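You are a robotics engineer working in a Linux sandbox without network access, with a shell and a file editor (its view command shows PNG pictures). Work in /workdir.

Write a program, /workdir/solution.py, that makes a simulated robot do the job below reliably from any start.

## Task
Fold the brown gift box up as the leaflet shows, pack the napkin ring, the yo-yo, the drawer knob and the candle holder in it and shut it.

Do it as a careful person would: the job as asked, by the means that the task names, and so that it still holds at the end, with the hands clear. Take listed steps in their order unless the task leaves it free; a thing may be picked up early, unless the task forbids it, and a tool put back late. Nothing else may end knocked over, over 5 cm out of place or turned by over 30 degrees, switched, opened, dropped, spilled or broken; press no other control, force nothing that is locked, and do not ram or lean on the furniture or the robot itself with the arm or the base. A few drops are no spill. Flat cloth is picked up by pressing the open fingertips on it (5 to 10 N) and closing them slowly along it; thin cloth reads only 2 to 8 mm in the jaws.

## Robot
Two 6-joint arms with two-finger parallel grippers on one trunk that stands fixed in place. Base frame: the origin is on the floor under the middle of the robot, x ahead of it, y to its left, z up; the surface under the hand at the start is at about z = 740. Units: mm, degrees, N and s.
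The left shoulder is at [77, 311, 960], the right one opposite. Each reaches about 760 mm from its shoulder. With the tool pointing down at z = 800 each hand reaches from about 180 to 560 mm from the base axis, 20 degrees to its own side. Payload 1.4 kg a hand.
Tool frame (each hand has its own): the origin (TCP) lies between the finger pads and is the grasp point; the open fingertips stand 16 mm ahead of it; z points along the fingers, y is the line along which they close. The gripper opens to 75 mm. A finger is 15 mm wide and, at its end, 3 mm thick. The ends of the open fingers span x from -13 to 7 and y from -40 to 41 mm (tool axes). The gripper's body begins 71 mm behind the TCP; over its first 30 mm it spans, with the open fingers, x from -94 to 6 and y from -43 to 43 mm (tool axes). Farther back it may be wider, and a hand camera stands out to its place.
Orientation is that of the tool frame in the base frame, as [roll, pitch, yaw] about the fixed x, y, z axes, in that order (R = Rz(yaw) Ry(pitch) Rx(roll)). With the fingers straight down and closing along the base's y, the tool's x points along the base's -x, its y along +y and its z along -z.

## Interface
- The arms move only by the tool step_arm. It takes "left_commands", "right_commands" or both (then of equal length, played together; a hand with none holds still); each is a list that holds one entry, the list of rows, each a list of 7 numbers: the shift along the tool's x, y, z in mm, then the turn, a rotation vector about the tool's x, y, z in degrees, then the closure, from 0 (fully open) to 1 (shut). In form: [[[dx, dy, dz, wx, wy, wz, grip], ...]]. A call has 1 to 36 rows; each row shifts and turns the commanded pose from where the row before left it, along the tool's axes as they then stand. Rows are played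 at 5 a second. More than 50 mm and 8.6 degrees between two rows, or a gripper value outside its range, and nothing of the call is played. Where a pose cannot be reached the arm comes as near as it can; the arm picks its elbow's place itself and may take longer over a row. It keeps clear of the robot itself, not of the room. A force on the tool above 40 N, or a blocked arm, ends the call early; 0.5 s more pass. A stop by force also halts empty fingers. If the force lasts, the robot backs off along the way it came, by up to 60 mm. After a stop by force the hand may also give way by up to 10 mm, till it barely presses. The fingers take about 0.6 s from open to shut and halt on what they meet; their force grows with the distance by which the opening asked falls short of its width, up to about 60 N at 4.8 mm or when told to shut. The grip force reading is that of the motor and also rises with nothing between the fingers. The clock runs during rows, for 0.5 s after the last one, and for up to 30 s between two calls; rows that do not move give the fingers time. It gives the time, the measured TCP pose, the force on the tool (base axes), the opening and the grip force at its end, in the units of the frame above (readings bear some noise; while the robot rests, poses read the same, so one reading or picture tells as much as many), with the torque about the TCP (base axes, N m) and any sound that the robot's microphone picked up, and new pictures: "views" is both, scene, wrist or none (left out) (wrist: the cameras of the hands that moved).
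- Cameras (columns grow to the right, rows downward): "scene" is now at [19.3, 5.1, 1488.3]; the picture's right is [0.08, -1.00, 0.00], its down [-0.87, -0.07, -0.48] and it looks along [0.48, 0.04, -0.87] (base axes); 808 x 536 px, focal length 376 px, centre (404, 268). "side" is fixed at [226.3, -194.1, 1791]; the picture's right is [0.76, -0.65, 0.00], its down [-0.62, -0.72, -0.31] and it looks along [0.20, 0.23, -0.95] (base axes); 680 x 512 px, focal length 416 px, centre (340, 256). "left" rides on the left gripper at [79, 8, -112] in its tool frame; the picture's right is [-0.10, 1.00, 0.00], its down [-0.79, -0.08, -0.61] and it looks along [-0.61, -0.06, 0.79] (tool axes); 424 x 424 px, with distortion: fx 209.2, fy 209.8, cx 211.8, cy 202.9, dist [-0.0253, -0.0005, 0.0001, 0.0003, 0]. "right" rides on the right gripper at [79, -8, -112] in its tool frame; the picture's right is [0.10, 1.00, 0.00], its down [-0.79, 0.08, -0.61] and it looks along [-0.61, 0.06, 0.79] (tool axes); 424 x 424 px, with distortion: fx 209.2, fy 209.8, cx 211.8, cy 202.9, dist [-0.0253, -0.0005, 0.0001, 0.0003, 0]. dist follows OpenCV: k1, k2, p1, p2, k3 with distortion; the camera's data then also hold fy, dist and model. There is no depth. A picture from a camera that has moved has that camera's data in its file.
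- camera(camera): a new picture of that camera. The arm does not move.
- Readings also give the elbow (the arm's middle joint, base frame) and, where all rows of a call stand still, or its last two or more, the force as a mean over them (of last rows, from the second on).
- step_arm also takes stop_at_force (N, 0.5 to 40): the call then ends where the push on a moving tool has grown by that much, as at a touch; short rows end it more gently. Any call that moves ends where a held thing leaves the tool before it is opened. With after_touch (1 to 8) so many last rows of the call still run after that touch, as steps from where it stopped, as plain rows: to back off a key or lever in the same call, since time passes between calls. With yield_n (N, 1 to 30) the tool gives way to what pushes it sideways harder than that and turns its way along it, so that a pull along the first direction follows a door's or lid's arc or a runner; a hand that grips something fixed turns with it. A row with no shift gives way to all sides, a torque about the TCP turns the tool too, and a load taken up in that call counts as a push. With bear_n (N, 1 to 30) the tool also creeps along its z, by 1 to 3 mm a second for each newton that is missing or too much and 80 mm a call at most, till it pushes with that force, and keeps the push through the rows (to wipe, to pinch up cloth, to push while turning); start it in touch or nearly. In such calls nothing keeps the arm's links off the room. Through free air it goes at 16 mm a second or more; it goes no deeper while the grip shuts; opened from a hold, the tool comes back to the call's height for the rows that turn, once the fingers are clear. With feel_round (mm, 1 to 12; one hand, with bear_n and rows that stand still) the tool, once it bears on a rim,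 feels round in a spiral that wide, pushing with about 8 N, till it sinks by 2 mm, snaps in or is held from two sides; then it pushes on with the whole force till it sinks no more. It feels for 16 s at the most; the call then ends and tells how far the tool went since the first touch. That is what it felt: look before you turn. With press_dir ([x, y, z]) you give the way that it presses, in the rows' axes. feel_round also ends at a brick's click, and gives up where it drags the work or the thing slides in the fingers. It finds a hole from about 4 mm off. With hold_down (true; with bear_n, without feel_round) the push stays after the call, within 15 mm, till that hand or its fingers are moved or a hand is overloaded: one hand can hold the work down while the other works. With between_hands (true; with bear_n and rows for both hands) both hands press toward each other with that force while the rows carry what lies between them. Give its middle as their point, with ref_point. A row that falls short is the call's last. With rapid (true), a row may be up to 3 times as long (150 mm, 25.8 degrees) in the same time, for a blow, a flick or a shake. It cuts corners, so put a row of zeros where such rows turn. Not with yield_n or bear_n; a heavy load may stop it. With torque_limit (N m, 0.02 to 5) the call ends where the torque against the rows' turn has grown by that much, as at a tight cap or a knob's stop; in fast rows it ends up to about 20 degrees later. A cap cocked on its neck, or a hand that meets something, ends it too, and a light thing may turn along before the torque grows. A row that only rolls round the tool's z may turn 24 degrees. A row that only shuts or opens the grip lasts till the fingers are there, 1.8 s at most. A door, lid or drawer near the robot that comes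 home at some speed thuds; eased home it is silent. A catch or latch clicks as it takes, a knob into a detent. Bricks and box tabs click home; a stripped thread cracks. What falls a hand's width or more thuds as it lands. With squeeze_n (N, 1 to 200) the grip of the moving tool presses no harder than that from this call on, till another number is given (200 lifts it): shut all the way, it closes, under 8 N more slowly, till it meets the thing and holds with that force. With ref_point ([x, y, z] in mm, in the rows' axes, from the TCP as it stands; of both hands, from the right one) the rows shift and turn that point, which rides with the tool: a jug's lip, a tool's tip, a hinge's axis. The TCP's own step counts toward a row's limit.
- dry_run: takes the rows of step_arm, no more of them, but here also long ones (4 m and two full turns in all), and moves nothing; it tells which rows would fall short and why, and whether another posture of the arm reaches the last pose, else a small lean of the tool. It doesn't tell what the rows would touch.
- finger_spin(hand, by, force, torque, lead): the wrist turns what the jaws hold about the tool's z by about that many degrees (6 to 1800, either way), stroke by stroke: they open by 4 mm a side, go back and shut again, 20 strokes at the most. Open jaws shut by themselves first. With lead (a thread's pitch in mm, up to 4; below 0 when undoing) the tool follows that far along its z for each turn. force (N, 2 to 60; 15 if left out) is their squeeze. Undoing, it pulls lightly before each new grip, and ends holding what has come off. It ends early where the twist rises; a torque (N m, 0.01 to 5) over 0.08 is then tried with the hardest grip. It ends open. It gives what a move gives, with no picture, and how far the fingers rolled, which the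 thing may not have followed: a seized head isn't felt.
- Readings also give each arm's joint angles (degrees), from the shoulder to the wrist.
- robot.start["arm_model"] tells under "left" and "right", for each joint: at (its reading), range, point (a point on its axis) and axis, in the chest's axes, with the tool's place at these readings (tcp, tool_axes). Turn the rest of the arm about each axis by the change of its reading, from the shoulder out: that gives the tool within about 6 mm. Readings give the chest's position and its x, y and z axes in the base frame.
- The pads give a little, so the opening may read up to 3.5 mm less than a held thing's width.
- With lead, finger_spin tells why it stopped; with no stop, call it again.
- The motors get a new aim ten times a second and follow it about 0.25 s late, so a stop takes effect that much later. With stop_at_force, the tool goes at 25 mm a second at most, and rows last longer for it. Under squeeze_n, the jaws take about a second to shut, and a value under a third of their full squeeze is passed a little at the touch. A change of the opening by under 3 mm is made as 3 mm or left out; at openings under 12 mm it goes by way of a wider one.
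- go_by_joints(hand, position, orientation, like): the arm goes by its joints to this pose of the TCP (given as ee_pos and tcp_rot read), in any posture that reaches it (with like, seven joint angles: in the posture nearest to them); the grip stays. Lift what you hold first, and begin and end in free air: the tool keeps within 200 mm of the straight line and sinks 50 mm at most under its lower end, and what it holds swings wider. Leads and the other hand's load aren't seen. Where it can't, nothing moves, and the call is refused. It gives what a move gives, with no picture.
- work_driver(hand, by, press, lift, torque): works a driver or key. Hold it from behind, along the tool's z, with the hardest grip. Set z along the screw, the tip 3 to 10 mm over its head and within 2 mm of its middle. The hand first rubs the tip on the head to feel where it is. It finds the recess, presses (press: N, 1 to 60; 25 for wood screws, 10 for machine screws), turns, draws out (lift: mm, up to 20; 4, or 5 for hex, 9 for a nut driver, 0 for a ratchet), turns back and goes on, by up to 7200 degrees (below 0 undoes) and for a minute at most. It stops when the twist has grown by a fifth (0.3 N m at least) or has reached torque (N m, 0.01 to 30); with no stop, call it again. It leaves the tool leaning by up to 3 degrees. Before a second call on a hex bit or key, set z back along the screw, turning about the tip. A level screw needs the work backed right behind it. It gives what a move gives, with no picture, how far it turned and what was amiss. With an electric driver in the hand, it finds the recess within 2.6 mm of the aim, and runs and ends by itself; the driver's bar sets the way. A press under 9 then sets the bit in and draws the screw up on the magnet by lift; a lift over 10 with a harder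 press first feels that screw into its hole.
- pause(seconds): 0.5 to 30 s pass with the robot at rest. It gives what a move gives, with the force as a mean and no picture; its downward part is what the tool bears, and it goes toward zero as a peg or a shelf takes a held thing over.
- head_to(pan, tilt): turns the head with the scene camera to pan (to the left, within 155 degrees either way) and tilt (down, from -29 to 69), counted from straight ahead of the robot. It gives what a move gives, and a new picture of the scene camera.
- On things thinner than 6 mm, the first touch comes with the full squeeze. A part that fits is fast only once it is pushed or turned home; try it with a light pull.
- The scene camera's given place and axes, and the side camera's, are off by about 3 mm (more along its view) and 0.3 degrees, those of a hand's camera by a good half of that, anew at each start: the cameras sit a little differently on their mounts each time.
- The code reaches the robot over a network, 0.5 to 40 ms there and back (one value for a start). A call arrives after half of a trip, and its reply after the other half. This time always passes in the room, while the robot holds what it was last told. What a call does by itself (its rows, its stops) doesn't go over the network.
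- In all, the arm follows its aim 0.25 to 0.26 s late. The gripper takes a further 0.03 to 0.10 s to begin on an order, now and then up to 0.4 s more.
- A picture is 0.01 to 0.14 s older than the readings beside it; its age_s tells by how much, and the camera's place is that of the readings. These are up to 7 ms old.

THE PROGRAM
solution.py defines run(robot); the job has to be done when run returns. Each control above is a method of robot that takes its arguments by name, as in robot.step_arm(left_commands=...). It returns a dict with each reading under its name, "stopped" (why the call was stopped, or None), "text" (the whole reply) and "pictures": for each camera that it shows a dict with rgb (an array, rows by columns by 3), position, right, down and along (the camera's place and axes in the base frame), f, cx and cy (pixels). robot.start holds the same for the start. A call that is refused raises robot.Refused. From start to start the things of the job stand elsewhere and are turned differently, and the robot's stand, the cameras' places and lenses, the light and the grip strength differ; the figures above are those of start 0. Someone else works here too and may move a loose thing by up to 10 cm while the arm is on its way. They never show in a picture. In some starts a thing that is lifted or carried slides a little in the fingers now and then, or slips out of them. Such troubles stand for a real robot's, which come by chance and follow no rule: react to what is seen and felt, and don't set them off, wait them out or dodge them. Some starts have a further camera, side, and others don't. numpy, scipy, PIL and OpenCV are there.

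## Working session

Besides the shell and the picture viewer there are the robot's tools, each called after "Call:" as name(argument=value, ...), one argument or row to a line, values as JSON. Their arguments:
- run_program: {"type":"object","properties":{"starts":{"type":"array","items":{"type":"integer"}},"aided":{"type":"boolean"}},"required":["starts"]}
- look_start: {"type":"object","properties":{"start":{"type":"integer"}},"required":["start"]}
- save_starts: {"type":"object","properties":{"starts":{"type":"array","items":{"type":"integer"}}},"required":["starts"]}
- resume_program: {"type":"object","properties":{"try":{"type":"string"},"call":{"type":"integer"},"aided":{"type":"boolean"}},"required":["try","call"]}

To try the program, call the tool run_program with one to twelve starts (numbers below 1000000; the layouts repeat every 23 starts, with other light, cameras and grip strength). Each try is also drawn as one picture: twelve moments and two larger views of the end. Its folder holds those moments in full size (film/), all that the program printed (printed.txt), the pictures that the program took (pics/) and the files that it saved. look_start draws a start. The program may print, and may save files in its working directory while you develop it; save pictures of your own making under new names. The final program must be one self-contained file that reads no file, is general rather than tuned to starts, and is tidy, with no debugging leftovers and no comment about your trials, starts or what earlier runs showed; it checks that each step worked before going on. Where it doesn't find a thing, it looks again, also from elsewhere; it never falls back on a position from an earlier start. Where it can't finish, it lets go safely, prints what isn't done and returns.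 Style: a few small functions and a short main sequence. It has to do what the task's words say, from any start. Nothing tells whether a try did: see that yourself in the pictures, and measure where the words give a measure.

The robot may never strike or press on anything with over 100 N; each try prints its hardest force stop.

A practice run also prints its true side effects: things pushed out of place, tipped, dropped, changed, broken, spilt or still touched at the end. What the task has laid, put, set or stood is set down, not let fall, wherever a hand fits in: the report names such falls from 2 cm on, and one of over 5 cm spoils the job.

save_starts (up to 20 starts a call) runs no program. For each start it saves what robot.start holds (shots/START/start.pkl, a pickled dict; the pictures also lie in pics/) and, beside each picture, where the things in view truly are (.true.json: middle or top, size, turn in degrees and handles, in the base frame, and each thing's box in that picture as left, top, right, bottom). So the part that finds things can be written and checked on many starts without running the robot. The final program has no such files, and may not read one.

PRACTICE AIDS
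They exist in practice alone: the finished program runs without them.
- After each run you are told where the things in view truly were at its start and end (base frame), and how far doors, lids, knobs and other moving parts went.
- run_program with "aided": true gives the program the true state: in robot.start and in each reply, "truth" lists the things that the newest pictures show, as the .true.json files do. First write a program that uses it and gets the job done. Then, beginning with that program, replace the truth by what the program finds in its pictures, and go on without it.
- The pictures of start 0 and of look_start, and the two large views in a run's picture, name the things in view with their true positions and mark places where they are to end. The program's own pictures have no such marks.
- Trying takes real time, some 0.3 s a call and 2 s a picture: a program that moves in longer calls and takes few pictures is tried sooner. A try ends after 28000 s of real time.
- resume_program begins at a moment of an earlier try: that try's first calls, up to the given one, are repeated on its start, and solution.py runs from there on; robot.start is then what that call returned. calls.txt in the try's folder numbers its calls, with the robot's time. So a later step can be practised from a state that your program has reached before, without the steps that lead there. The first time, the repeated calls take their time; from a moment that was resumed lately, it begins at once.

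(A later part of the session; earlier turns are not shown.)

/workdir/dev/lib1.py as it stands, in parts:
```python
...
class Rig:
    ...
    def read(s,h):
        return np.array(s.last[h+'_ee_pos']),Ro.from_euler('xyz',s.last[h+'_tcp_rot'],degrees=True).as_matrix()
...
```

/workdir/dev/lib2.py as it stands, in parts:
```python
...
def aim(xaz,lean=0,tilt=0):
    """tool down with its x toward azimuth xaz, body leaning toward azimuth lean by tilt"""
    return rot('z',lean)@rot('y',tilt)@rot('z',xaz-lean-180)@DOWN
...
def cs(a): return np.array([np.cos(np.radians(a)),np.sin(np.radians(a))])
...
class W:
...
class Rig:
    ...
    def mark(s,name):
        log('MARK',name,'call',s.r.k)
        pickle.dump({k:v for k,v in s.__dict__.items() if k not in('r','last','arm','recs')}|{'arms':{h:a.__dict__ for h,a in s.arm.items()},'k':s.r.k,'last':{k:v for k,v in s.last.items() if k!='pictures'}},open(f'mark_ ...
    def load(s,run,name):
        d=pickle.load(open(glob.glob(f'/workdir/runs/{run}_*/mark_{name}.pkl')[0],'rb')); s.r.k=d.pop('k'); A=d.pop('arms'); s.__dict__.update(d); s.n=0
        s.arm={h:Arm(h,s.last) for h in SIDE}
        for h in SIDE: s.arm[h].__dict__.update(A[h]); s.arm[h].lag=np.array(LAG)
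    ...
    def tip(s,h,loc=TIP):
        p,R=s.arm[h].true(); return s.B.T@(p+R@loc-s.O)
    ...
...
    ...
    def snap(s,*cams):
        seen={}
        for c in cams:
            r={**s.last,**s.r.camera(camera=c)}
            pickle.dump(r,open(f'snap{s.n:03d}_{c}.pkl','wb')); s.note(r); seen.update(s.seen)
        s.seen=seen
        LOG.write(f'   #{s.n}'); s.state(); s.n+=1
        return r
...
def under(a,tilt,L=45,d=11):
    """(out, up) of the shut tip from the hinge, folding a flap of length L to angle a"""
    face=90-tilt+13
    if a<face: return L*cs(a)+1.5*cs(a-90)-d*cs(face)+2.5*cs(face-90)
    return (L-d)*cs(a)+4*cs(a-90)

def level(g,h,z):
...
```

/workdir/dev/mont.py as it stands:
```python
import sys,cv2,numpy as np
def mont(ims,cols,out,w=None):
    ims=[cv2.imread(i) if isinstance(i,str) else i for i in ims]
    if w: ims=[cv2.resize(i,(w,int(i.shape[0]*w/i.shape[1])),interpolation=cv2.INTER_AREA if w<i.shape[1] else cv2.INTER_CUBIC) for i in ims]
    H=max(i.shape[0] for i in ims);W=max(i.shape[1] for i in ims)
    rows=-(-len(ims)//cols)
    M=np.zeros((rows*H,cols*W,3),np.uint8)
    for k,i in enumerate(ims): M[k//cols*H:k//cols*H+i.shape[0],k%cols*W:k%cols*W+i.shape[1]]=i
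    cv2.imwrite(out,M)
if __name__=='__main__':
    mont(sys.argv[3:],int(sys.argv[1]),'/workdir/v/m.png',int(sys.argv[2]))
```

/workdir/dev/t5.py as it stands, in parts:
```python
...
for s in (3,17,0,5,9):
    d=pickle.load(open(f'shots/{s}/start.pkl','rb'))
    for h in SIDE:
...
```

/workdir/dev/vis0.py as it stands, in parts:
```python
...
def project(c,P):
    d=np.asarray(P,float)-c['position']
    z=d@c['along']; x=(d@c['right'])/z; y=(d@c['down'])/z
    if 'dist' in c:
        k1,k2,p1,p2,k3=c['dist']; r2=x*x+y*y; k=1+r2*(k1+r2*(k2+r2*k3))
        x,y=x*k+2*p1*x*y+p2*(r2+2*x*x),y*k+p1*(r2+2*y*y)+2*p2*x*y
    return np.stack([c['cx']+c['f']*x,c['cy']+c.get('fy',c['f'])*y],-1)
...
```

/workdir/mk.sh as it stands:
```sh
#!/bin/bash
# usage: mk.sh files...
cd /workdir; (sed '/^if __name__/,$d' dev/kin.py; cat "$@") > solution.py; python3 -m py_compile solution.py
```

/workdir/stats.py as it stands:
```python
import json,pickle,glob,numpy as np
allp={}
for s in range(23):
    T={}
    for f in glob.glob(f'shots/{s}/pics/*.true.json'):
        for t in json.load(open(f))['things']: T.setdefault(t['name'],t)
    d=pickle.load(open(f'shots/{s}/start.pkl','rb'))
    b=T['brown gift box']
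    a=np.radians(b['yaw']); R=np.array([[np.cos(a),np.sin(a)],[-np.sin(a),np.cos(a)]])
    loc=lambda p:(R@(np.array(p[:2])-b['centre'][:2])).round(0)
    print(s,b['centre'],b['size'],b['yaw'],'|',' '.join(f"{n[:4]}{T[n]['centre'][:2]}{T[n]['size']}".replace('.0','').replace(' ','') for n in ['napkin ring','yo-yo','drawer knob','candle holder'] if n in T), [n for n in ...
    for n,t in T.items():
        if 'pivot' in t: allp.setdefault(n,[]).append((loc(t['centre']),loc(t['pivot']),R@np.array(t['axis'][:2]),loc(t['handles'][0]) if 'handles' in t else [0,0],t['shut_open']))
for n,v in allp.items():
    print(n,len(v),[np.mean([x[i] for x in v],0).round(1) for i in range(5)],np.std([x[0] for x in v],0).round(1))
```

```bash
cd /workdir; cat dev/lib2.py; cat dev/e7.py; cat dev/e8.py; cat dev/pre.py; cat dev/show.py
```

```text
import pickle,glob,time
LOG=open('log.txt','w')
def log(*a): print(*a,file=LOG,flush=True)
def aim(xaz,lean=0,tilt=0):
    """tool down with its x toward azimuth xaz, body leaning toward azimuth lean by tilt"""
    return rot('z',lean)@rot('y',tilt)@rot('z',xaz-lean-180)@DOWN
TIP=np.array([0,0,16.])
LAG=[.33,1.05,.85,.55,.7,.5]
KP=np.array([80,80,80,17,15,15.])
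def grav(q):
    g=np.array([np.sin(np.radians(q[1])),np.cos(np.radians(q[1]+q[2]-103.8)),np.cos(np.radians(q[1]+q[2]-90+q[3]))])
    return np.array([0,.5*(g[0]+.7*g[1]+.2*g[2]),.3*(g[1]+.3*g[2]),.7*g[2],0,0])
def jac(h,q,loc=np.zeros(3)):
    p,R=fk(h,q);J=[]
    for d in np.eye(6)*.01:
        p1,R1=fk(h,q+d)
        J.append(np.r_[(p1+R1@loc-p-R@loc)/1000,Ro.from_matrix(R1@R.T).as_rotvec()]/np.radians(.01))
    return np.array(J).T
def rv(R): return Ro.from_matrix(R).as_rotvec(degrees=True)
def rm(v): return Ro.from_rotvec(v,degrees=True).as_matrix()
def cs(a): return np.array([np.cos(np.radians(a)),np.sin(np.radians(a))])
class Counter:
    def __init__(s,robot,n=0): s.robot=robot; s.k=n
    def __getattr__(s,a):
        f=getattr(s.robot,a)
        def call(**kw):
            r=f(**kw); s.k+=1; return r
        return call
class W:
    def __init__(s,at,R,grip=None,loc=TIP,push=(0,0,0)):
        s.at=np.array(at,float);s.R=R;s.grip=grip;s.loc=np.array(loc,float);s.push=np.array(push,float)
class Arm:
    def __init__(s,h,last):
        s.h=h; s.z=np.zeros(12); s.lag=np.array(LAG); s.grip=0.; s.views=[]; s.dz=0.
        s.sense(last); s.resync()
    def sense(s,last):
        s.p=np.array(last[s.h+'_ee_pos']); s.R=Ro.from_euler('xyz',last[s.h+'_tcp_rot'],degrees=True).as_matrix()
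        s.q=ik(s.h,s.p,s.R)[0]; s.F=np.array(last[s.h+'_wrist_force']); s.T=np.array(last[s.h+'_ft_torque']); s.width=last[s.h+'_gripper_width']
    def resync(s):
        s.cmd=(s.p,s.R); s.dir=np.zeros(6); s.des=s.true(); s.qd=s.q; s.bias=np.zeros(6); s.push=np.zeros(3); s.ff=np.zeros(6)
    def true(s,q=None,z=None):
        q=s.q if q is None else q
        p,R=fk(s.h,q+s.z[:6]+grav(q)-SLACK*s.dir); return p+[0,0,s.dz],R
    def joints(s,p,R):
        q,m=ik(s.h,p-[0,0,s.dz],R)
        if m<1: raise RuntimeError(f'UNREACHABLE {s.h} {p} {q} {m}')
        return q-s.z[:6]-grav(q)
    def rows(s,p,R,grip,loc,push):
        q=s.joints(p,R); d=q-s.qd
        s.dir=np.clip(s.dir+d/.15,-1,1)
        s.ff=np.degrees(jac(s.h,q,loc)[:3].T@push/KP) if push.any() else np.zeros(6)
        qc=q+s.bias+s.ff+(s.lag+SLACK)*s.dir
        qc=np.clip(qc,[-147,-87,15,-87.5,2.5,-117.5],[172,117,174,87.5,177.5,117.5])
        p1,R1=fk(s.h,qc); p0,R0=s.cmd; v=rv(R0.T@R1)
        n=max(1,int(np.ceil(max(np.linalg.norm(p1-p0)/49,np.linalg.norm(v)/8.4)))); out=[]
        for k in range(n):
            out.append([*map(float,R0.T@(p1-p0)/n),*map(float,v/n),float(grip)]); R0=R0@rm(v/n)
        s.cmd=(p1,R1); s.qd=q; s.des=(p,R); s.grip=grip; s.push=push; s.loc=loc
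        return out
    def learn(s,q0,cap):
        gap=ik(s.h,*s.cmd)[0]-s.q-s.ff; d=s.q-q0
        b=np.where(abs(d)>.15,gap-s.lag*np.sign(d),np.clip(s.bias,gap-s.lag,gap+s.lag))
        J=jac(s.h,s.q,TIP); f=np.linalg.lstsq(J[:3].T/KP[:,None],np.radians(b),rcond=None)[0]
        s.load=f; n=np.linalg.norm(f)
        return b*min(1,cap/max(n,1e-6))
class Rig:
    def __init__(s,robot):
        s.r=Counter(robot); s.last=robot.start; s.n=0; s.T={}; s.recs=[]
        if 'left_ee_pos' in s.last: s.arm={h:Arm(h,s.last) for h in SIDE}
        s.note(robot.start)
    def mark(s,name):
        log('MARK',name,'call',s.r.k)
        pickle.dump({k:v for k,v in s.__dict__.items() if k not in('r','last','arm','recs')}|{'arms':{h:a.__dict__ for h,a in s.arm.items()},'k':s.r.k,'last':{k:v for k,v in s.last.items() if k!='pictures'}},open(f'mark_{name}.pkl','wb'))
    def load(s,run,name):
        d=pickle.load(open(glob.glob(f'/workdir/runs/{run}_*/mark_{name}.pkl')[0],'rb')); s.r.k=d.pop('k'); A=d.pop('arms'); s.__dict__.update(d); s.n=0
        s.arm={h:Arm(h,s.last) for h in SIDE}
        for h in SIDE: s.arm[h].__dict__.update(A[h]); s.arm[h].lag=np.array(LAG)
    def note(s,r):
        t=r.get('truth') or []
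        t=t['things'] if isinstance(t,dict) else t
        s.seen={x['name'].replace('brown gift box ','').replace('brown gift ',''):x for x in t}
        s.T.update(s.seen)
        if 'box' in s.seen and not getattr(s,'frozen',0):
            b=s.seen['box']; s.B=rot('z',b['yaw']); s.O=np.array([*b['centre'][:2],740.])
    def ang(s,n): return s.T[n]['now']
    def state(s):
        ab=lambda n:''.join(w[0] for w in n.split()).upper() if n!='lid' else 'LID'
        b=s.seen.get('box')
        log(' BOX',*((b['centre'],b['yaw'],b['tilt']) if b else '?'),' '.join(f"{ab(n)}={t['now']:.0f}" for n,t in sorted(s.seen.items()) if 'now' in t and abs(t['now'])>1.5))
    def tip(s,h,loc=TIP):
        p,R=s.arm[h].true(); return s.B.T@(p+R@loc-s.O)
    def samples(s,a,ways,v,w):
        p,R=a.des; push=a.push; grip=a.grip; out=[]
        for x in ways:
            R1=s.B@x.R; t0=p+R@x.loc; t1=s.O+s.B@x.at; turn=rv(R.T@R1); f1=s.B@x.push
            grip=grip if x.grip is None else x.grip
            n=max(1,int(np.ceil(max(np.linalg.norm(t1-t0)/v,np.linalg.norm(turn)/w,np.linalg.norm(f1-push)/3)-1e-3)))
            for u in np.arange(1,n+1)/n:
                Ru=R@rm(turn*u); out.append((t0+(t1-t0)*u-Ru@x.loc,Ru,grip,x.loc,push+(f1-push)*u))
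            p,R,push=t1-R1@x.loc,R1,f1
        return out
    def go(s,left=None,right=None,v=35,w=6,chunk=24,adapt=False,again=0,cap=15,quiet=True,cam=None,hold=2,**kw):
        ways={h:(x if isinstance(x,list) else [x]) for h,x in (('left',left),('right',right)) if x}
        S={h:s.samples(s.arm[h],x,v,w) for h,x in ways.items()}
        n=max(map(len,S.values())); cuts=[(i,min(i+chunk,n)) for i in range(0,n,chunk)]+[(n-1,n)]*again
        if not adapt:
            for h in S: s.arm[h].bias=np.zeros(6)
        for c,(i,j) in enumerate(cuts):
            rr={h:[] for h in S}
            for k in range(i,j):
                new={h:s.arm[h].rows(*x[max(0,int(np.ceil((k+1)*len(x)/n))-1)]) for h,x in S.items()}
                m=max(map(len,new.values()))
                for h in S: rr[h]+=new[h]+[[0]*6+[new[h][-1][6]]]*(m-len(new[h]))
            for h in S: rr[h]+=[[0]*6+[rr[h][-1][6]]]*(hold if j==n or adapt else 0)
            q0={h:s.arm[h].q for h in S}
            for k in range(0,len(rr[h]),36):
                s.last=s.r.step_arm(**{h+'_commands':[x[k:k+36]] for h,x in rr.items()},**kw)
                extra=[l for l in s.last['text'].split('\n') if not l.startswith(('left_','right_','chest','head','clock','stops so far')) and 'joints allow' not in l]
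                if extra: log('   TEXT',extra)
                if 'out of reach' in s.last['text']: s.last['stopped']='reach'
                if s.last['stopped']: break
            for a in s.arm.values(): a.sense(s.last)
            for h in S:
                a=s.arm[h]; b=a.learn(q0[h],cap)
                s.recs.append((h,q0[h],ik(h,*a.cmd)[0],a.q,a.F,a.T,a.dir.copy(),a.qd))
                if (adapt is True or adapt==h) or (again and not a.push.any() and j==n): 
                    a.bias=b; a.qd=a.q-SLACK*a.dir
            if not quiet or c==len(cuts)-1 or s.last['stopped']:
                log(f"{s.last['clock']:.0f}",*[f"| {h[0]} {s.tip(h,x[-1][3]).round(0)} e{(s.tip(h,x[-1][3])-s.B.T@(s.arm[h].des[0]+s.arm[h].des[1]@x[-1][3]-s.O)).round(0)} F{(s.B.T@s.arm[h].F).round(0)} w{s.arm[h].width:.0f}" for h,x in S.items()])
            if cam: s.snap(*cam)
            if s.last['stopped']:
                log('STOP')
                for h in S: s.arm[h].resync()
                break
        pickle.dump(s.recs,open('recs2.pkl','wb'))
        return s.last
    def snap(s,*cams):
        seen={}
        for c in cams:
            r={**s.last,**s.r.camera(camera=c)}
            pickle.dump(r,open(f'snap{s.n:03d}_{c}.pkl','wb')); s.note(r); seen.update(s.seen)
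        s.seen=seen
        LOG.write(f'   #{s.n}'); s.state(); s.n+=1
        return r
    def calib(s,h):
        a=s.arm[h]; c=s.r.camera(camera=h)['pictures'][h]
        F,V=feat(c['rgb']); FV=(F,cv2.dilate((V<70).astype('u1'),np.ones((5,5))))
        q=ik(h,*tool_of(h,c))[0]; q=q+grav(q)-SLACK*a.dir; cam=lambda q,y:cam_at(h,c,*fk(h,q+y)); best=None
        for y in [a.z[:6]]+([np.array([0,1,-2,3,0,0.]),np.array([0,-1,2,-2,0,0.])] if not a.views else []):
            for rng in (30,20,12,8,5,3,3):
                P,t,n=edges(cam(q,y),FV,s.B,s.O,rng)
                y=least_squares(lambda y:np.r_[((project(cam(q,y),P)-t)*n).sum(1),y/3],y,loss='cauchy',f_scale=max(.5,rng/5),max_nfev=10).x
            sc=(abs(((project(cam(q,y),P)-t)*n).sum(1))<.7).sum()
            if best is None or sc>best[0]: best=(sc,y,P,t,n)
        a.views.append((q,*best[2:]))
        r=least_squares(lambda y:np.concatenate([((project(cam(q,y),P)-t)*n).sum(1) for q,P,t,n in a.views]+[y/2]),best[1],loss='soft_l1',f_scale=2)
        a.z[:6]=r.x; a.des=a.true()
        log('calib',h,best[0],len(best[2]),best[1],r.x,np.median(abs(r.fun)).round(2))
SLACK=np.array([.25,.1,0,.25,.2,.35])
MOUNT={'left':(np.array([79.2,7.7,-112.1]),Ro.from_euler('xyz',[-37.78,0,95.58],degrees=True).as_matrix()),'right':(np.array([79.2,-7.7,-112.2]),Ro.from_euler('xyz',[-37.78,0,84.42],degrees=True).as_matrix())}
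def tool_of(h,c):
    m,M=MOUNT[h]; R=Ro.from_matrix(np.c_[c['right'],c['down'],c['along']]@M.T).as_matrix(); return c['position']-R@m,R
def cam_at(h,c,p,R):
    m,M=MOUNT[h]; C=R@M
    return {**c,'position':p+R@m,'right':C[:,0],'down':C[:,1],'along':C[:,2]}
P0,N0=samples(OUT)
def edges(c,FV,B,O,rng):
    F,dark=FV
    N=np.c_[N0,np.zeros(len(N0))]@B.T; P=np.c_[P0,np.zeros(len(P0))]@B.T+O
    P[:,2]+=np.where(((c['position']-P)*N).sum(1)>0,0,3)
    uv=project(c,P); tg=project(c,P+np.cross(N,[0,0,1]))-uv
    n=np.c_[-tg[:,1],tg[:,0]]; n/=np.linalg.norm(n,axis=1)[:,None]; n*=np.sign(((project(c,P+N)-uv)*n).sum(1))[:,None]
    s=np.arange(-rng-1,rng+1.01,.25); q=(uv[:,None]+s[None,:,None]*n[:,None]).astype('f4')-0.5
    pr=cv2.remap(F,q[...,0],q[...,1],cv2.INTER_LINEAR); dk=cv2.remap(dark,q[...,0],q[...,1],cv2.INTER_NEAREST,borderValue=1)
    g=pr[:,:-8]-pr[:,8:]; g[dk[:,4:-4]>0]=0; k=g.argmax(1); ok=(g.max(1)>0.08)&((P-c['position'])@c['along']>30)
    return P[ok],(uv+s[4:-4][k][:,None]*n)[ok],n[ok]
def calibrate(g):
    g.snap('scene')
    for w in (W([90,-80,140],aim(-100,-30,15),0),W([100,-70,90],aim(-70,0,25),1),W([70,-90,70],aim(-110,-60,5),1)):
        both(g,[w,w]); g.calib('left'); g.calib('right')
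def mirror(w):
    M=np.diag([-1.,1,1]); N=np.diag([1.,-1,1])
    return W(M@w.at,M@w.R@N,w.grip,N@w.loc,M@w.push)
def both(g,ways,**kw):
    ways=ways if isinstance(ways,list) else [ways]
    return g.go([mirror(w) for w in ways],ways,**kw)
def under(a,tilt,L=45,d=11):
    """(out, up) of the shut tip from the hinge, folding a flap of length L to angle a"""
    face=90-tilt+13
    if a<face: return L*cs(a)+1.5*cs(a-90)-d*cs(face)+2.5*cs(face-90)
    return (L-d)*cs(a)+4*cs(a-90)

def level(g,h,z):
    a=g.arm[h]; loc=a.loc; d=z-g.tip(h,loc)[2]; a.dz+=d; a.des=(a.des[0]+[0,0,d],a.des[1]); log('dz',h,round(a.dz,1))
def hold(g,h,at,R,f=16):
    g.go(**{h:W([*at,35],R,1)})
    g.go(**{h:[W([*at,-3],R,1),W([*at,0],R,1,push=(0,0,-f))]},v=10)
    level(g,h,3)
def run(robot):
    g=Rig(robot); g.load('018','cal'); g.frozen=1
    A=aim(-90,0,12); F=[0,-15,16.]; G=.6; H=aim(-90,180,25)
    g.go(right=W([146,0,20],A,G,F),again=1)
    hold(g,'left',[0,0],H)
    g.go(right=[W([146,0,-6],A,G,F),W([146,0,-4],A,G,F,push=(0,0,-4))],v=6)
    level(g,'right',0)
    g.go(right=W([134,0,0],A,G,F,push=(0,0,-4)),v=4); g.snap('right')
    g.go(W([0,0,3],H,1,push=(5,0,-16)),W([134,0,0],A,G,F,push=(-10,0,-3)),v=5); g.snap('right'); g.mark('sq')
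    for a,f,u in ((8,10,1),(16,10,2),(24,9,2),(34,7,2),(45,6,2),(60,5,1)):
        x,z=45*cs(a)
        g.go(right=W([90+x,0,z],A,G,F,push=(-f,0,u)),v=3); g.snap('right')
    g.go(right=W([160,0,30],A,G,F),v=8); g.snap('right'); g.mark('kink')
def run(robot):
    g=Rig(robot); g.load('026','kink'); g.frozen=1
    A=aim(-90,0,22); F=[0,-10,16.]; G=1-20/75; H=aim(-90,180,25)
    g.go(right=W([146,0,12],A,G,F))
    g.go(right=[W([146,0,-1],A,G,F),W([146,0,0],A,G,F,push=(0,0,-3))],v=6)
    g.go(right=W([134,0,0],A,G,F,push=(-6,0,-3)),v=4); g.snap('right')
    for a,f,u in ((10,6,1),(20,6,2),(30,5,2),(45,5,2),(60,4,1)):
        x,z=45*cs(a)
        g.go(right=W([90+x,0,z-4],A,G,F,push=(-f,0,u)),v=3); g.snap('right')
    g.go(right=W([160,0,25],A,G,F),v=8); g.snap('right')
    A=aim(-90,0,40)
    P=lambda a,f=0:W([91.5+under(a,40)[0],0,1.5+under(a,40)[1]],A,1,push=[f*cs(a+90)[0],0,f*cs(a+90)[1]])
    g.go(right=[W([160,0,15],A,1),W([140,0,4],A,1)],v=10); g.mark('gap')
    g.go(right=[P(a,min(4,(a-20)/10)) for a in range(20,101,10)],v=5,w=4); g.snap('right')
    for top in (120,135,150,165):
        g.go(right=[P(a,4.5) for a in range(100,top+1,5)],v=5); g.snap('right')
        g.go(right=[P(a,max(0,(a-top+50)/12)) for a in range(top,top-85,-10)],v=8); g.snap('right')
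        g.go(right=[P(a,max(0,(a-top+50)/12)) for a in range(top-80,101,10)],v=8)
    g.go(right=[P(60)],v=8); g.snap('right'); g.last=g.r.pause(seconds=20); g.snap('right','scene')
import sys,glob,pickle,os,json
os.chdir('/tmp')
for _f in ('kin','vis0','lib2'): exec(open(f'/workdir/dev/{_f}.py').read().split("if __name__")[0])
os.chdir('/workdir')
np.set_printoptions(precision=2,suppress=True,linewidth=200)
import sys,glob,pickle,cv2,numpy as np
sys.path.insert(0,'/workdir/dev')
from mont import mont
# show.py run cols width spec...   spec: 3r / 3l / 3s / 3d [:x0,y0,x1,y1]
run=sorted(glob.glob('/workdir/runs/*'))[int(sys.argv[1])] if sys.argv[1].startswith('-') else glob.glob(f'/workdir/runs/{sys.argv[1]}_*')[0]
ims=[]
for s in sys.argv[4:]:
    s,*crop=s.split(':'); c={'r':'right','l':'left','s':'scene','d':'side'}[s[-1]]
    im=pickle.load(open(f'{run}/snap{int(s[:-1]):03d}_{c}.pkl','rb'))['pictures'][c]['rgb'][...,::-1].copy()
    b=list(map(int,crop[0].split(','))) if crop else {'s':(250,100,560,400),'d':(190,110,510,420)}.get(s[-1],(0,0,424,300))
    im=im[b[1]:b[3],b[0]:b[2]]; w=int(sys.argv[3])
    im=cv2.resize(im,(w,im.shape[0]*w//im.shape[1]),interpolation=cv2.INTER_CUBIC)
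    im=((im/255.)**.8*255).astype('u1')
    cv2.putText(im,s,(5,20),0,.7,(0,0,255),2); ims.append(im)
mont(ims,int(sys.argv[2]),'/workdir/v/m.png')
```

```bash
cd /workdir; ls runs | tail -5; ls start0/pics; ls pics | head; cat shots/0/pics/000_scene.true.json | head -c 5000
```

```text
023_start3
024_start3
025_start3
026_start3
027_start3
000_left.json
000_left.png
000_right.json
000_right.png
000_scene.json
000_scene.png
000_side.json
000_side.png
{"time_s": 0.0, "things": [{"name": "brown gift box", "centre": [464.0, 7.0, 741.0], "size": [183.0, 123.0, 3.0], "yaw": -107.0, "tilt": 0, "foot_top_z": [740.0, 743.0], "box": [370, 224, 464, 293]}, {"name": "napkin ring", "centre": [530.0, 198.0, 754.0], "size": [44.0, 44.0, 28.0], "yaw": 26.0, "tilt": 0, "foot_top_z": [740.0, 768.0], "box": [328, 215, 348, 236]}, {"name": "brown gift box inside", "top": [465.0, 7.0, 743.0], "size": [156.0, 86.0], "yaw": -107.0}, {"name": "yo-yo", "centre": [494.0, 307.0, 754.0], "size": [51.0, 51.0, 28.0], "yaw": -94.0, "tilt": 0, "foot_top_z": [740.0, 768.0], "box": [278, 224, 301, 246]}, {"name": "drawer knob", "centre": [302.0, -273.0, 753.0], "size": [35.0, 35.0, 27.0], "yaw": 10.0, "tilt": 0, "foot_top_z": [740.0, 767.0], "box": [543, 322, 561, 339]}, {"name": "candle holder", "centre": [458.0, -277.0, 753.0], "size": [52.0, 52.0, 26.0], "yaw": 16.0, "tilt": 0, "foot_top_z": [740.0, 766.0], "box": [532, 257, 549, 277]}, {"name": "brown gift box right front ear", "centre": [347.0, -76.0, 741.0], "handles": [[327.0, -66.0, 741.0]], "moves": "turns", "axis": [0.29, 0.96, 0.0], "pivot": [374.0, -85.0, 741.0], "now": -0.0, "shut_open": [90.0, 0.0], "box": [440, 292, 466, 321]}, {"name": "brown gift box right side", "centre": [430.0, -102.0, 741.0], "moves": "turns", "axis": [-0.96, 0.29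, 0.0], "pivot": [437.0, -80.0, 741.0], "now": 0.0, "shut_open": [90.0, 0.0], "box": [448, 249, 482, 299]}, {"name": "brown gift box wall top", "centre": [359.0, 40.0, 741.0], "moves": "turns", "axis": [0.29, 0.96, 0.0], "pivot": [362.0, 38.0, 741.0], "now": -0.0, "shut_open": [90.0, 0.0], "box": [362, 284, 439, 313]}, {"name": "brown gift box inner wall", "centre": [334.0, 47.0, 741.0], "handles": [[321.0, 51.0, 741.0]], "moves": "turns", "axis": [0.29, 0.96, 0.0], "pivot": [355.0, 40.0, 741.0], "now": 0.0, "shut_open": [90.0, 0.0], "box": [355, 286, 438, 331]}, {"name": "brown gift box front wall", "centre": [383.0, 32.0, 741.0], "moves": "turns", "axis": [0.29, 0.96, 0.0], "pivot": [405.0, 25.0, 741.0], "now": -0.0, "shut_open": [90.0, 0.0], "box": [361, 266, 447, 311]}, {"name": "brown gift box right back ear", "centre": [510.0, -126.0, 741.0], "handles": [[530.0, -128.0, 741.0]], "moves": "turns", "axis": [-0.29, -0.96, 0.0], "pivot": [486.0, -120.0, 741.0], "now": 0.0, "shut_open": [90.0, 0.0], "box": [465, 232, 485, 254]}, {"name": "brown gift box back wall", "centre": [544.0, -18.0, 741.0], "moves": "turns", "axis": [-0.29, -0.96, 0.0], "pivot": [523.0, -11.0, 741.0], "now": -0.0, "shut_open": [90.0, 0.0], "box": [391, 210, 469, 248]}, {"name": "brown gift box right lid wing", "centre": [592.0, -141.0, 741.0], "handles": [[598.0, -156.0, 741.0]], "moves": "turns", "axis": [-0.96, 0.29, 0.0], "pivot": [594.0, -124.0, 741.0], "now": 0.0, "shut_open": [90.0, 0.0], "box": [468, 200, 488, 231]}, {"name": "brown gift box left front ear", "centre": [414.0, 142.0, 741.0], "handles": [[390.0, 139.0, 741.0]], "moves": "turns", "axis": [0.29, 0.96, 0.0], "pivot": [442.0, 134.0, 741.0], "now": -0.0, "shut_open": [90.0, 0.0], "box": [346, 259, 369, 286]}, {"name": "brown gift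 box left side", "centre": [497.0, 116.0, 741.0], "moves": "turns", "axis": [0.96, -0.29, 0.0], "pivot": [491.0, 95.0, 741.0], "now": 0.0, "shut_open": [90.0, 0.0], "box": [352, 220, 390, 265]}]}
```

View /workdir/start0/pics/000_scene.png

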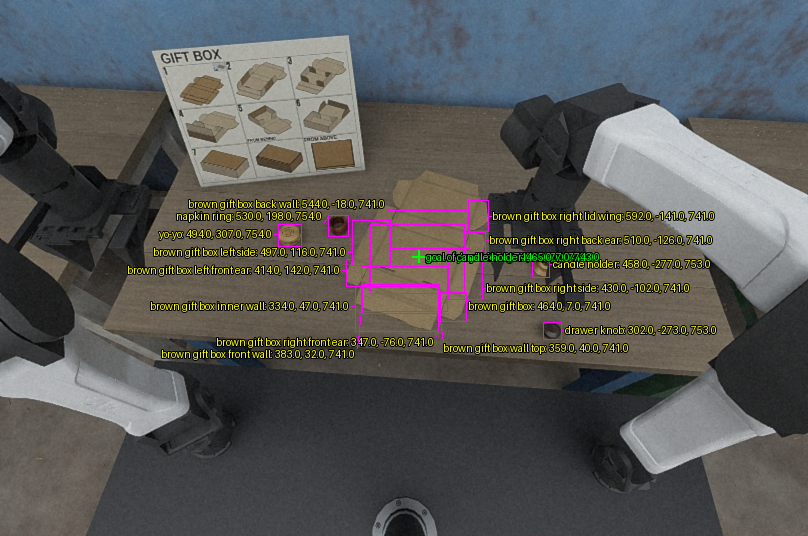

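```bash
cd /workdir; ls -t v | head -30; python3 -c "
import cv2
im=cv2.imread('start0/pics/000_scene.png')[30:195,145:375]
cv2.imwrite('v/leaf.png',cv2.resize(im,None,fx=5,fy=5,interpolation=cv2.INTER_CUBIC))"; python3 stats.py | head -40
```

```text
m.png
a.png
all1.png
all0.png
b.png
0 [464.0, 7.0, 741.0] [183.0, 123.0, 3.0] -107.0 | napk[530,198][44,44,28] yo-y[494,307][51,51,28] draw[302,-273][35,35,27] cand[458,-277][52,52,26] [] 375.8 [  19.3    5.1 1488.3] [0.0, 0.1, 960.0]
1 [315.0, -69.0, 741.0] [183.0, 123.0, 3.0] -80.0 | napk[374,238][44,44,28] yo-y[262,174][51,51,28] draw[336,-310][35,35,27] cand[253,-388][52,52,26] [] 351.3 [  11.3   -6.1 1481.5] [0.1, -0.1, 960.1]
2 [397.0, -61.0, 741.0] [183.0, 123.0, 3.0] -101.0 | napk[423,174][44,44,28] yo-y[515,100][51,51,28] draw[543,-315][35,35,27] cand[448,-270][52,52,26] [] 407.2 [  14.5   -8.1 1484.3] [0.1, 0.1, 959.9]
3 [391.0, -45.0, 741.0] [183.0, 123.0, 3.0] -92.0 | napk[543,216][44,44,28] yo-y[321,174][51,51,28] draw[587,-268][35,35,27] cand[376,-261][52,52,26] [] 332.6 [  19.6   -7.2 1489. ] [0.1, -0.0, 960.1]
4 [392.0, -94.0, 741.0] [183.0, 123.0, 3.0] -83.0 | napk[282,159][44,44,28] yo-y[441,161][51,51,28] draw[285,-317][35,35,27] cand[534,-308][52,52,26] [] 409.7 [  16.6   -2.8 1485.7] [0.0, -0.0, 960.0]
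5 [337.0, 38.0, 741.0] [183.0, 123.0, 3.0] -73.0 | napk[250,224][44,44,28] yo-y[374,356][51,51,28] draw[444,-117][35,35,27] cand[281,-197][52,52,26] [] 413.1 [  12.4   10.1 1482.8] [-0.0, -0.1, 960.1]
6 [452.0, -10.0, 741.0] [183.0, 123.0, 3.0] -70.0 | napk[436,200][44,44,28] yo-y[306,176][51,51,28] draw[434,-240][35,35,27] cand[449,-374][52,52,26] [] 324.3 [  17.5  -11.1 1487.4] [0.1, 0.1, 960.1]
7 [462.0, -139.0, 741.0] [183.0, 123.0, 3.0] -79.0 | napk[344,166][44,44,28] yo-y[488,110][51,51,28] draw[591,-323][35,35,27] cand[499,-349][52,52,26] [] 309.9 [  16.8  -19.5 1488.6] [-0.0, 0.0, 960.2]
8 [331.0, 11.0, 741.0] [183.0, 123.0, 3.0] -94.0 | napk[407,230][44,44,28] yo-y[282,300][51,51,28] draw[238,-162][35,35,27] cand[342,-235][52,52,26] [] 352.1 [  11.6   -1.7 1481.5] [0.1, -0.0, 960.0]
9 [408.0, -135.0, 741.0] [183.0, 123.0, 3.0] -64.0 | napk[454,169][44,44,28] yo-y[358,172][51,51,28] draw[327,-356][35,35,27] cand[425,-428][52,52,26] [] 402.9 [  13.3  -21.7 1486.1] [0.0, 0.0, 960.1]
10 [418.0, 91.0, 741.0] [183.0, 123.0, 3.0] -111.0 | napk[473,356][44,44,28] yo-y[306,279][51,51,28] draw[349,-119][35,35,27] cand[442,-123][52,52,26] [] 330.6 [   5.1   33.  1484.1] [-0.1, 0.1, 960.0]
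11 [311.0, -63.0, 741.0] [183.0, 123.0, 3.0] -62.0 | napk[501,224][44,44,28] yo-y[214,181][51,51,28] draw[299,-266][35,35,27] cand[237,-376][52,52,26] [] 352.4 [  12.7  -16.9 1484.3] [-0.1, 0.1, 959.9]
12 [280.0, 52.0, 741.0] [183.0, 123.0, 3.0] -119.0 | napk[295,262][44,44,28] yo-y[206,269][51,51,28] draw[192,-165][35,35,27] cand[376,-268][52,52,26] [] 398.1 [  16.9    9.5 1486.7] [0.0, -0.1, 960.0]
13 [426.0, -241.0, 741.0] [183.0, 123.0, 3.0] 86.0 | napk[550,-31][44,44,28] yo-y[536,98][51,51,28] draw[673,-316][35,35,27] cand[380,-446][52,52,26] [] 302.1 [  24.4  -16.3 1495.9] [0.1, -0.1, 960.0]
14 [387.0, -31.0, 741.0] [183.0, 123.0, 3.0] -119.0 | napk[293,-229][44,44,28] yo-y[253,168][51,51,28] draw[326,-345][35,35,27] cand[450,-303][52,52,26] [] 309.8 [  13.7  -18.4 1485.6] [0.0, -0.1, 960.1]
15 [348.0, -73.0, 741.0] [183.0, 123.0, 3.0] -58.0 | napk[460,213][44,44,28] yo-y[300,140][51,51,28] draw[253,-382][35,35,27] cand[321,-287][52,52,26] [] 398.6 [  12.8  -12.3 1483.5] [0.1, -0.1, 959.9]
16 [463.0, 74.0, 741.0] [183.0, 123.0, 3.0] -118.0 | napk[412,336][44,44,28] yo-y[466,410][51,51,28] draw[401,-128][35,35,27] cand[386,-265][52,52,26] [] 368.7 [2.1000e+01 1.0000e-01 1.4899e+03] [-0.0, -0.2, 960.0]
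17 [348.0, -22.0, 741.0] [183.0, 123.0, 3.0] -79.0 | napk[430,202][44,44,28] yo-y[501,291][51,51,28] draw[362,-276][35,35,27] cand[403,-370][52,52,26] [] 358.3 [  15.1   -9.1 1485. ] [-0.1, -0.1, 959.9]
18 [424.0, -158.0, 741.0] [183.0, 123.0, 3.0] -120.0 | napk[210,73][44,44,28] yo-y[400,191][51,51,28] draw[363,-372][35,35,27] cand[297,33][52,52,26] [] 331.8 [  12.3  -10.8 1482.8] [0.1, -0.0, 960.1]
19 [347.0, -32.0, 741.0] [183.0, 123.0, 3.0] -79.0 | napk[329,215][44,44,28] yo-y[467,254][51,51,28] draw[250,-196][35,35,27] cand[285,-392][52,52,26] [] 349.7 [  13.2  -12.1 1483.8] [0.1, 0.1, 960.1]
20 [410.0, 46.0, 741.0] [183.0, 123.0, 3.0] -82.0 | napk[365,392][44,44,28] yo-y[322,256][51,51,28] draw[495,-138][35,35,27] cand[278,-195][52,52,26] [] 408.6 [  14.2    8.4 1484. ] [0.0, 0.1, 959.9]
21 [390.0, -171.0, 741.0] [183.0, 123.0, 3.0] -105.0 | napk[578,11][44,44,28] yo-y[322,119][51,51,28] draw[320,-382][35,35,27] cand[575,-422][52,52,26] [] 397.9 [  16.9  -21.2 1489.3] [-0.1, -0.1, 960.0]
22 [462.0, -42.0, 741.0] [183.0, 123.0, 3.0] -94.0 | napk[504,182][44,44,28] yo-y[315,172][51,51,28] draw[332,-376][35,35,27] cand[510,-264][52,52,26] [] 419.7 [  15.7  -15.3 1486.6] [0.2, 0.1, 960.1]
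brown gift box right front ear 20 [array([114. , -86.7]), array([114.8, -58.3]), array([-1., -0.]), array([ 109.7, -109.2]), array([90.,  0.])] [0.7 0.7]
brown gift box right side 21 [array([114.,  -0.]), array([91.5,  0. ]), array([-0., -1.]), array([0., 0.]), array([90.,  0.])] [0.6 0.7]
brown gift box wall top 20 [array([ 1.0e-01, -1.1e+02]), array([   0. , -106.6]), array([-1., -0.]), array([0., 0.]), array([90.,  0.])] [0.7 0.2]
brown gift box inner wall 19 [array([-1.000e-01, -1.354e+02]), array([  -0.2, -113.4]), array([-1., -0.]), array([  -0.2, -149.6]), array([90.,  0.])] [1.  0.5]
brown gift box front wall 22 [array([  0. , -84.5]), array([ -0. , -61.6]), array([-1.,  0.]), array([0., 0.]), array([90.,  0.])] [0.6 0.5]
brown gift box right back ear 15 [array([113.8,  83.5]), array([114.7,  58.1]), array([1., 0.]), array([109.7, 102.7]), array([90.,  0.])] [0.7 0.7]
brown gift box back wall 21 [array([ 0. , 84.3]), array([ 0.1, 61.6]), array([ 1., -0.]), array([0., 0.]), array([90.,  0.])] [0.8 0.5]
brown gift box right lid wing 6 [array([103.8, 166.2]), array([ 87.2, 163.3]), array([-0., -1.]), array([116.3, 176. ]), array([90.,  0.])] [0.7 0.7]
brown gift box left front ear 22 [array([-113.9,  -86.6]), array([-114.8,  -58. ]), array([-1.,  0.]), array([-104.8, -109. ]), array([90.,  0.])] [0.7 0.6]
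brown gift box left side 22 [array([-114.1,    0. ]), array([-91.5,   0. ]), array([0., 1.]), array([0., 0.]), array([90.,  0.])] [0.5 0.7]
brown gift box left back ear 19 [array([-113.8,   83.5]), array([-114.6,   58.1]), array([ 1., -0.]), array([-104.6,  102.8]), array([90.,  0.])] [0.8 0.7]
brown gift box left lid wing 10 [array([-103.1,  166.1]), array([-86.6, 163.3]), array([0., 1.]), array([-115.6,  176.3]), array([90.,  0.])] [1.  0.5]
brown gift box lid 3 [array([  1. , 163.3]), array([  0.3, 106.3]), array([ 1., -0.]), array([0., 0.]), array([90.,  0.])] [0.8 0.5]
brown gift box lid flap 1 [array([  1., 238.]), array([  2., 220.]), array([ 1., -0.]), array([  2., 249.]), array([90.,  0.])] [0. 0.]
```

View /workdir/v/leaf.png

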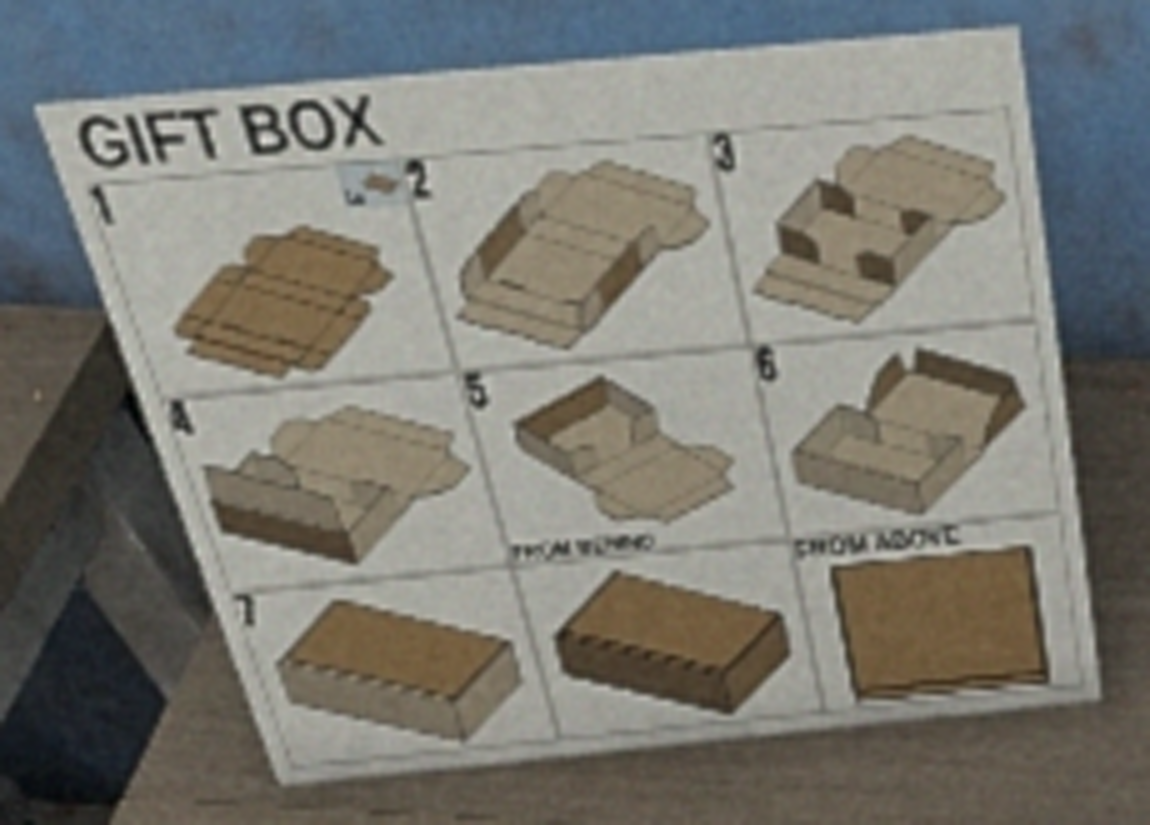

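```bash
cd /workdir; cat > dev/top.py <<'E'
exec(open('/workdir/dev/pre.py').read())
sys.path.insert(0,'/workdir/dev')
from mont import mont
ims=[]
S=4.5
for s in range(23):
    d=pickle.load(open(f'shots/{s}/start.pkl','rb')); c=d['pictures']['scene']
    c={k:(np.array(v) if k in('position','right','down','along') else v) for k,v in c.items()}
    xs=np.arange(950,100,-S); ys=np.arange(750,-750,-S)
    X,Y=np.meshgrid(xs,ys,indexing='ij'); uv=project(c,np.dstack([X,Y,0*X+740])).astype('f4')-.5
    im=cv2.remap(c['rgb'],uv[...,0],uv[...,1],1)[...,::-1].copy()
    im=((im/255.)**.7*255).astype('u1')
    for y in(-400,0,400): cv2.line(im,(int((750-y)/S),0),(int((750-y)/S),999),(0,255,255),1)
    for x in(250,600): cv2.line(im,(0,int((950-x)/S)),(999,int((950-x)/S)),(0,255,255),1)
    cv2.putText(im,str(s),(5,20),0,.7,(0,0,255),2); ims.append(im)
mont(ims,4,'v/m.png')
E
python3 dev/top.py
```

```text
(no output)
```

View /workdir/v/m.png

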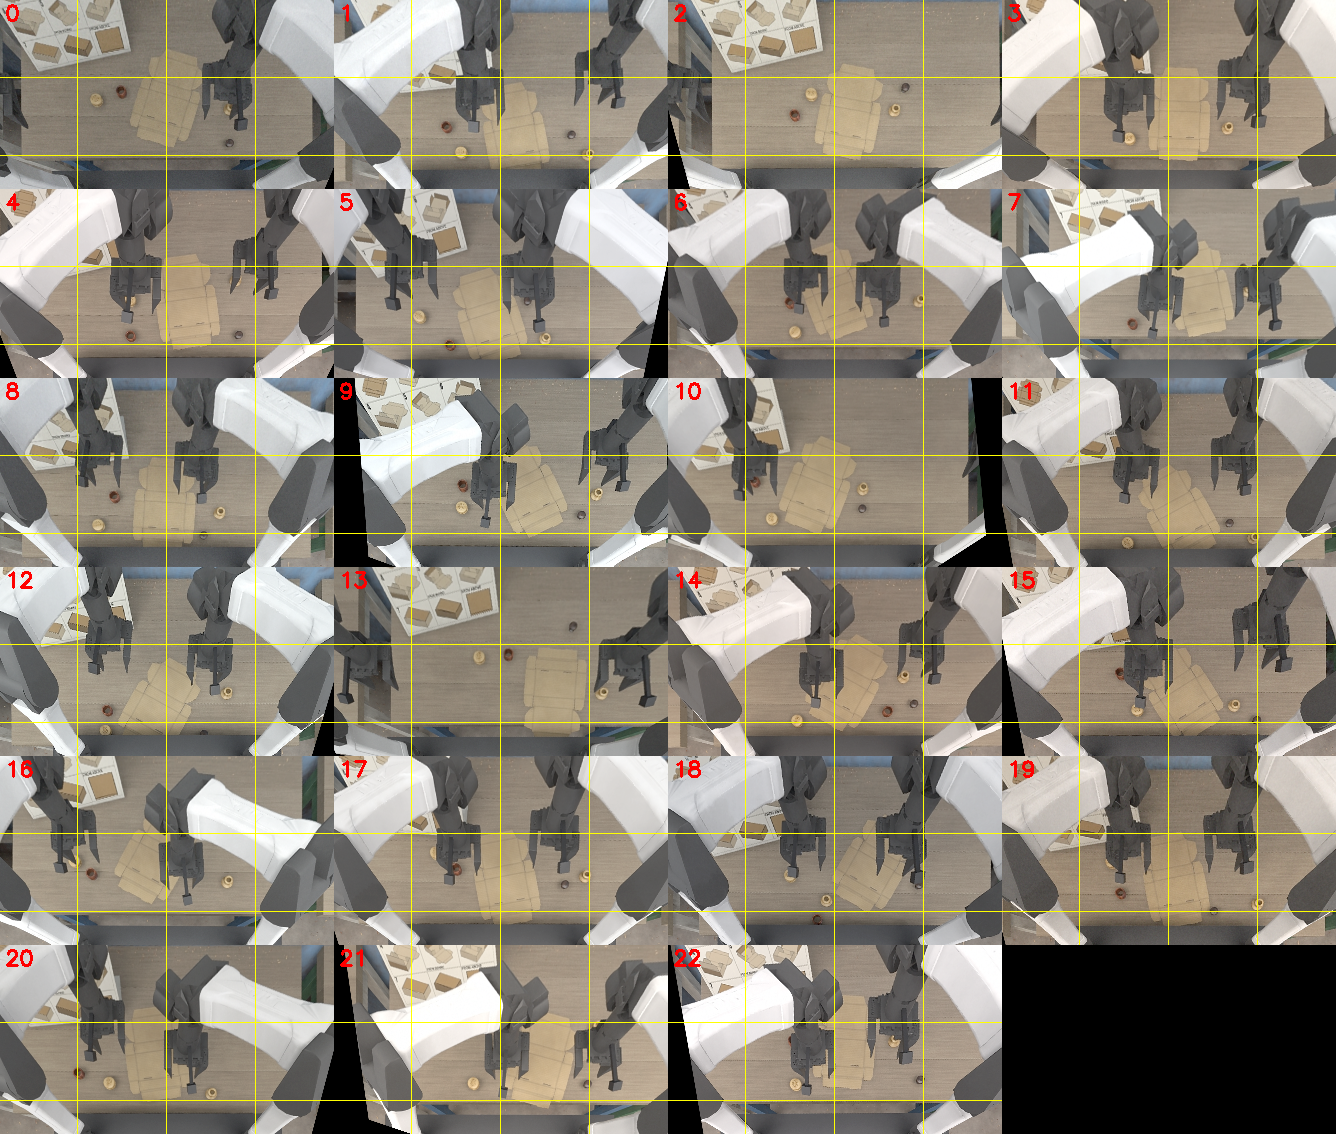

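```bash
cd /workdir; cat > dev/prim.py <<'E'
def hold(g,h,at,R,f=16,top=35):
    g.go(**{h:W([*at,top],R,1)})
    g.go(**{h:[W([*at,-3],R,1),W([*at,0],R,1,push=(0,0,-f))]},v=10)
    level(g,h,3)
def rise(g,h,z=80):
    a=g.arm[h]; t=g.tip(h,a.loc); R=g.B.T@a.des[1]
    g.go(**{h:[W(t,R,None,a.loc),W([*t[:2],z],R,None,a.loc)]},v=15)
class Flap:
    def __init__(s,name,at,az,L,xaz): s.name=name; s.at=np.array([*at,0.]); s.az=az; s.L=L; s.xaz=xaz; s.u=np.array([*cs(az),0])
    def v(s,o,z): return s.u*o+[0,0,z]
    def p(s,o,z): return s.at+s.v(o,z)
    def R(s,t): return aim(s.xaz,s.az,t)
    def outer(s,w): return np.array([0,np.sign(s.R(0)[:,1]@s.u)*w/2,16])
def catch(g,h,f,tilt=12,N=6,top=55,w=30,show=0):
    A=f.R(tilt); F=f.outer(w); G=1-w/75; L=f.L
    g.go(**{h:W(f.p(L+10,20),A,G,F)},again=1)
    g.go(**{h:[W(f.p(L+10,-6),A,G,F),W(f.p(L+10,-4),A,G,F,push=(0,0,-4))]},v=6)
    level(g,h,0)
    g.go(**{h:[W(f.p(L-2,0),A,G,F,push=(0,0,-4)),W(f.p(L-1,0),A,G,F,push=f.v(-N,-3))]},v=4)
    P=lambda a:W(f.p(*((L-1)*cs(a))),A,G,F,push=f.v(*(-N*cs(a)+min(a/20,2)*cs(a+90))))
    if show:
        g.snap(h)
        for a in range(10,top+1,10): g.go(**{h:[P(a-5),P(a)]},v=3); g.snap(h)
    else: g.go(**{h:[P(a) for a in range(0,top+1,5)]},v=3); g.snap(h)
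    g.go(**{h:[W(f.p(*((L+3)*cs(top))),A,G,F),W(f.p(L+22,25),A,G,F)]},v=8); g.snap(h)
def sweep(g,h,f,top,N=4.5):
    A=f.R(40)
    P=lambda a,n=0:W(f.p(*(under(a,40,f.L)+[0,1.5])),A,1,push=f.v(*(n*cs(a+90))))
    g.go(**{h:[W(f.p(f.L+24,15),A,1),W(f.p(f.L+4,4),A,1)]},v=10)
    g.go(**{h:[P(a,min(N,(a-20)/80*N)) for a in range(20,top+1,5)]},v=5,w=4); g.snap(h)
    g.go(**{h:[P(a,max(0,(a-top+50)/50*N)) for a in range(top,top-85,-10)]+[W(f.p(f.L,50),A,1)]},v=8); g.snap(h)
RS=Flap('right side',(91.5,0),0,45,-90); LS=Flap('left side',(-91.5,0),180,45,-90)
E
cat > dev/e9.py <<'E'
def run(robot):
    g=Rig(robot); g.load('018','cal'); g.frozen=1
    hold(g,'left',[0,0],aim(-90,180,25))
    catch(g,'right',RS,show=1,top=60)
    sweep(g,'right',RS,150)
    rise(g,'left')
    hold(g,'right',[0,0],aim(-90,0,25),top=70)
    catch(g,'left',LS,N=4,show=1,top=60)
    sweep(g,'left',LS,150)
    g.mark('sides'); g.snap('scene')
E
./mk.sh dev/vis0.py dev/lib2.py dev/prim.py dev/e9.py
```

```text
(no output)
```

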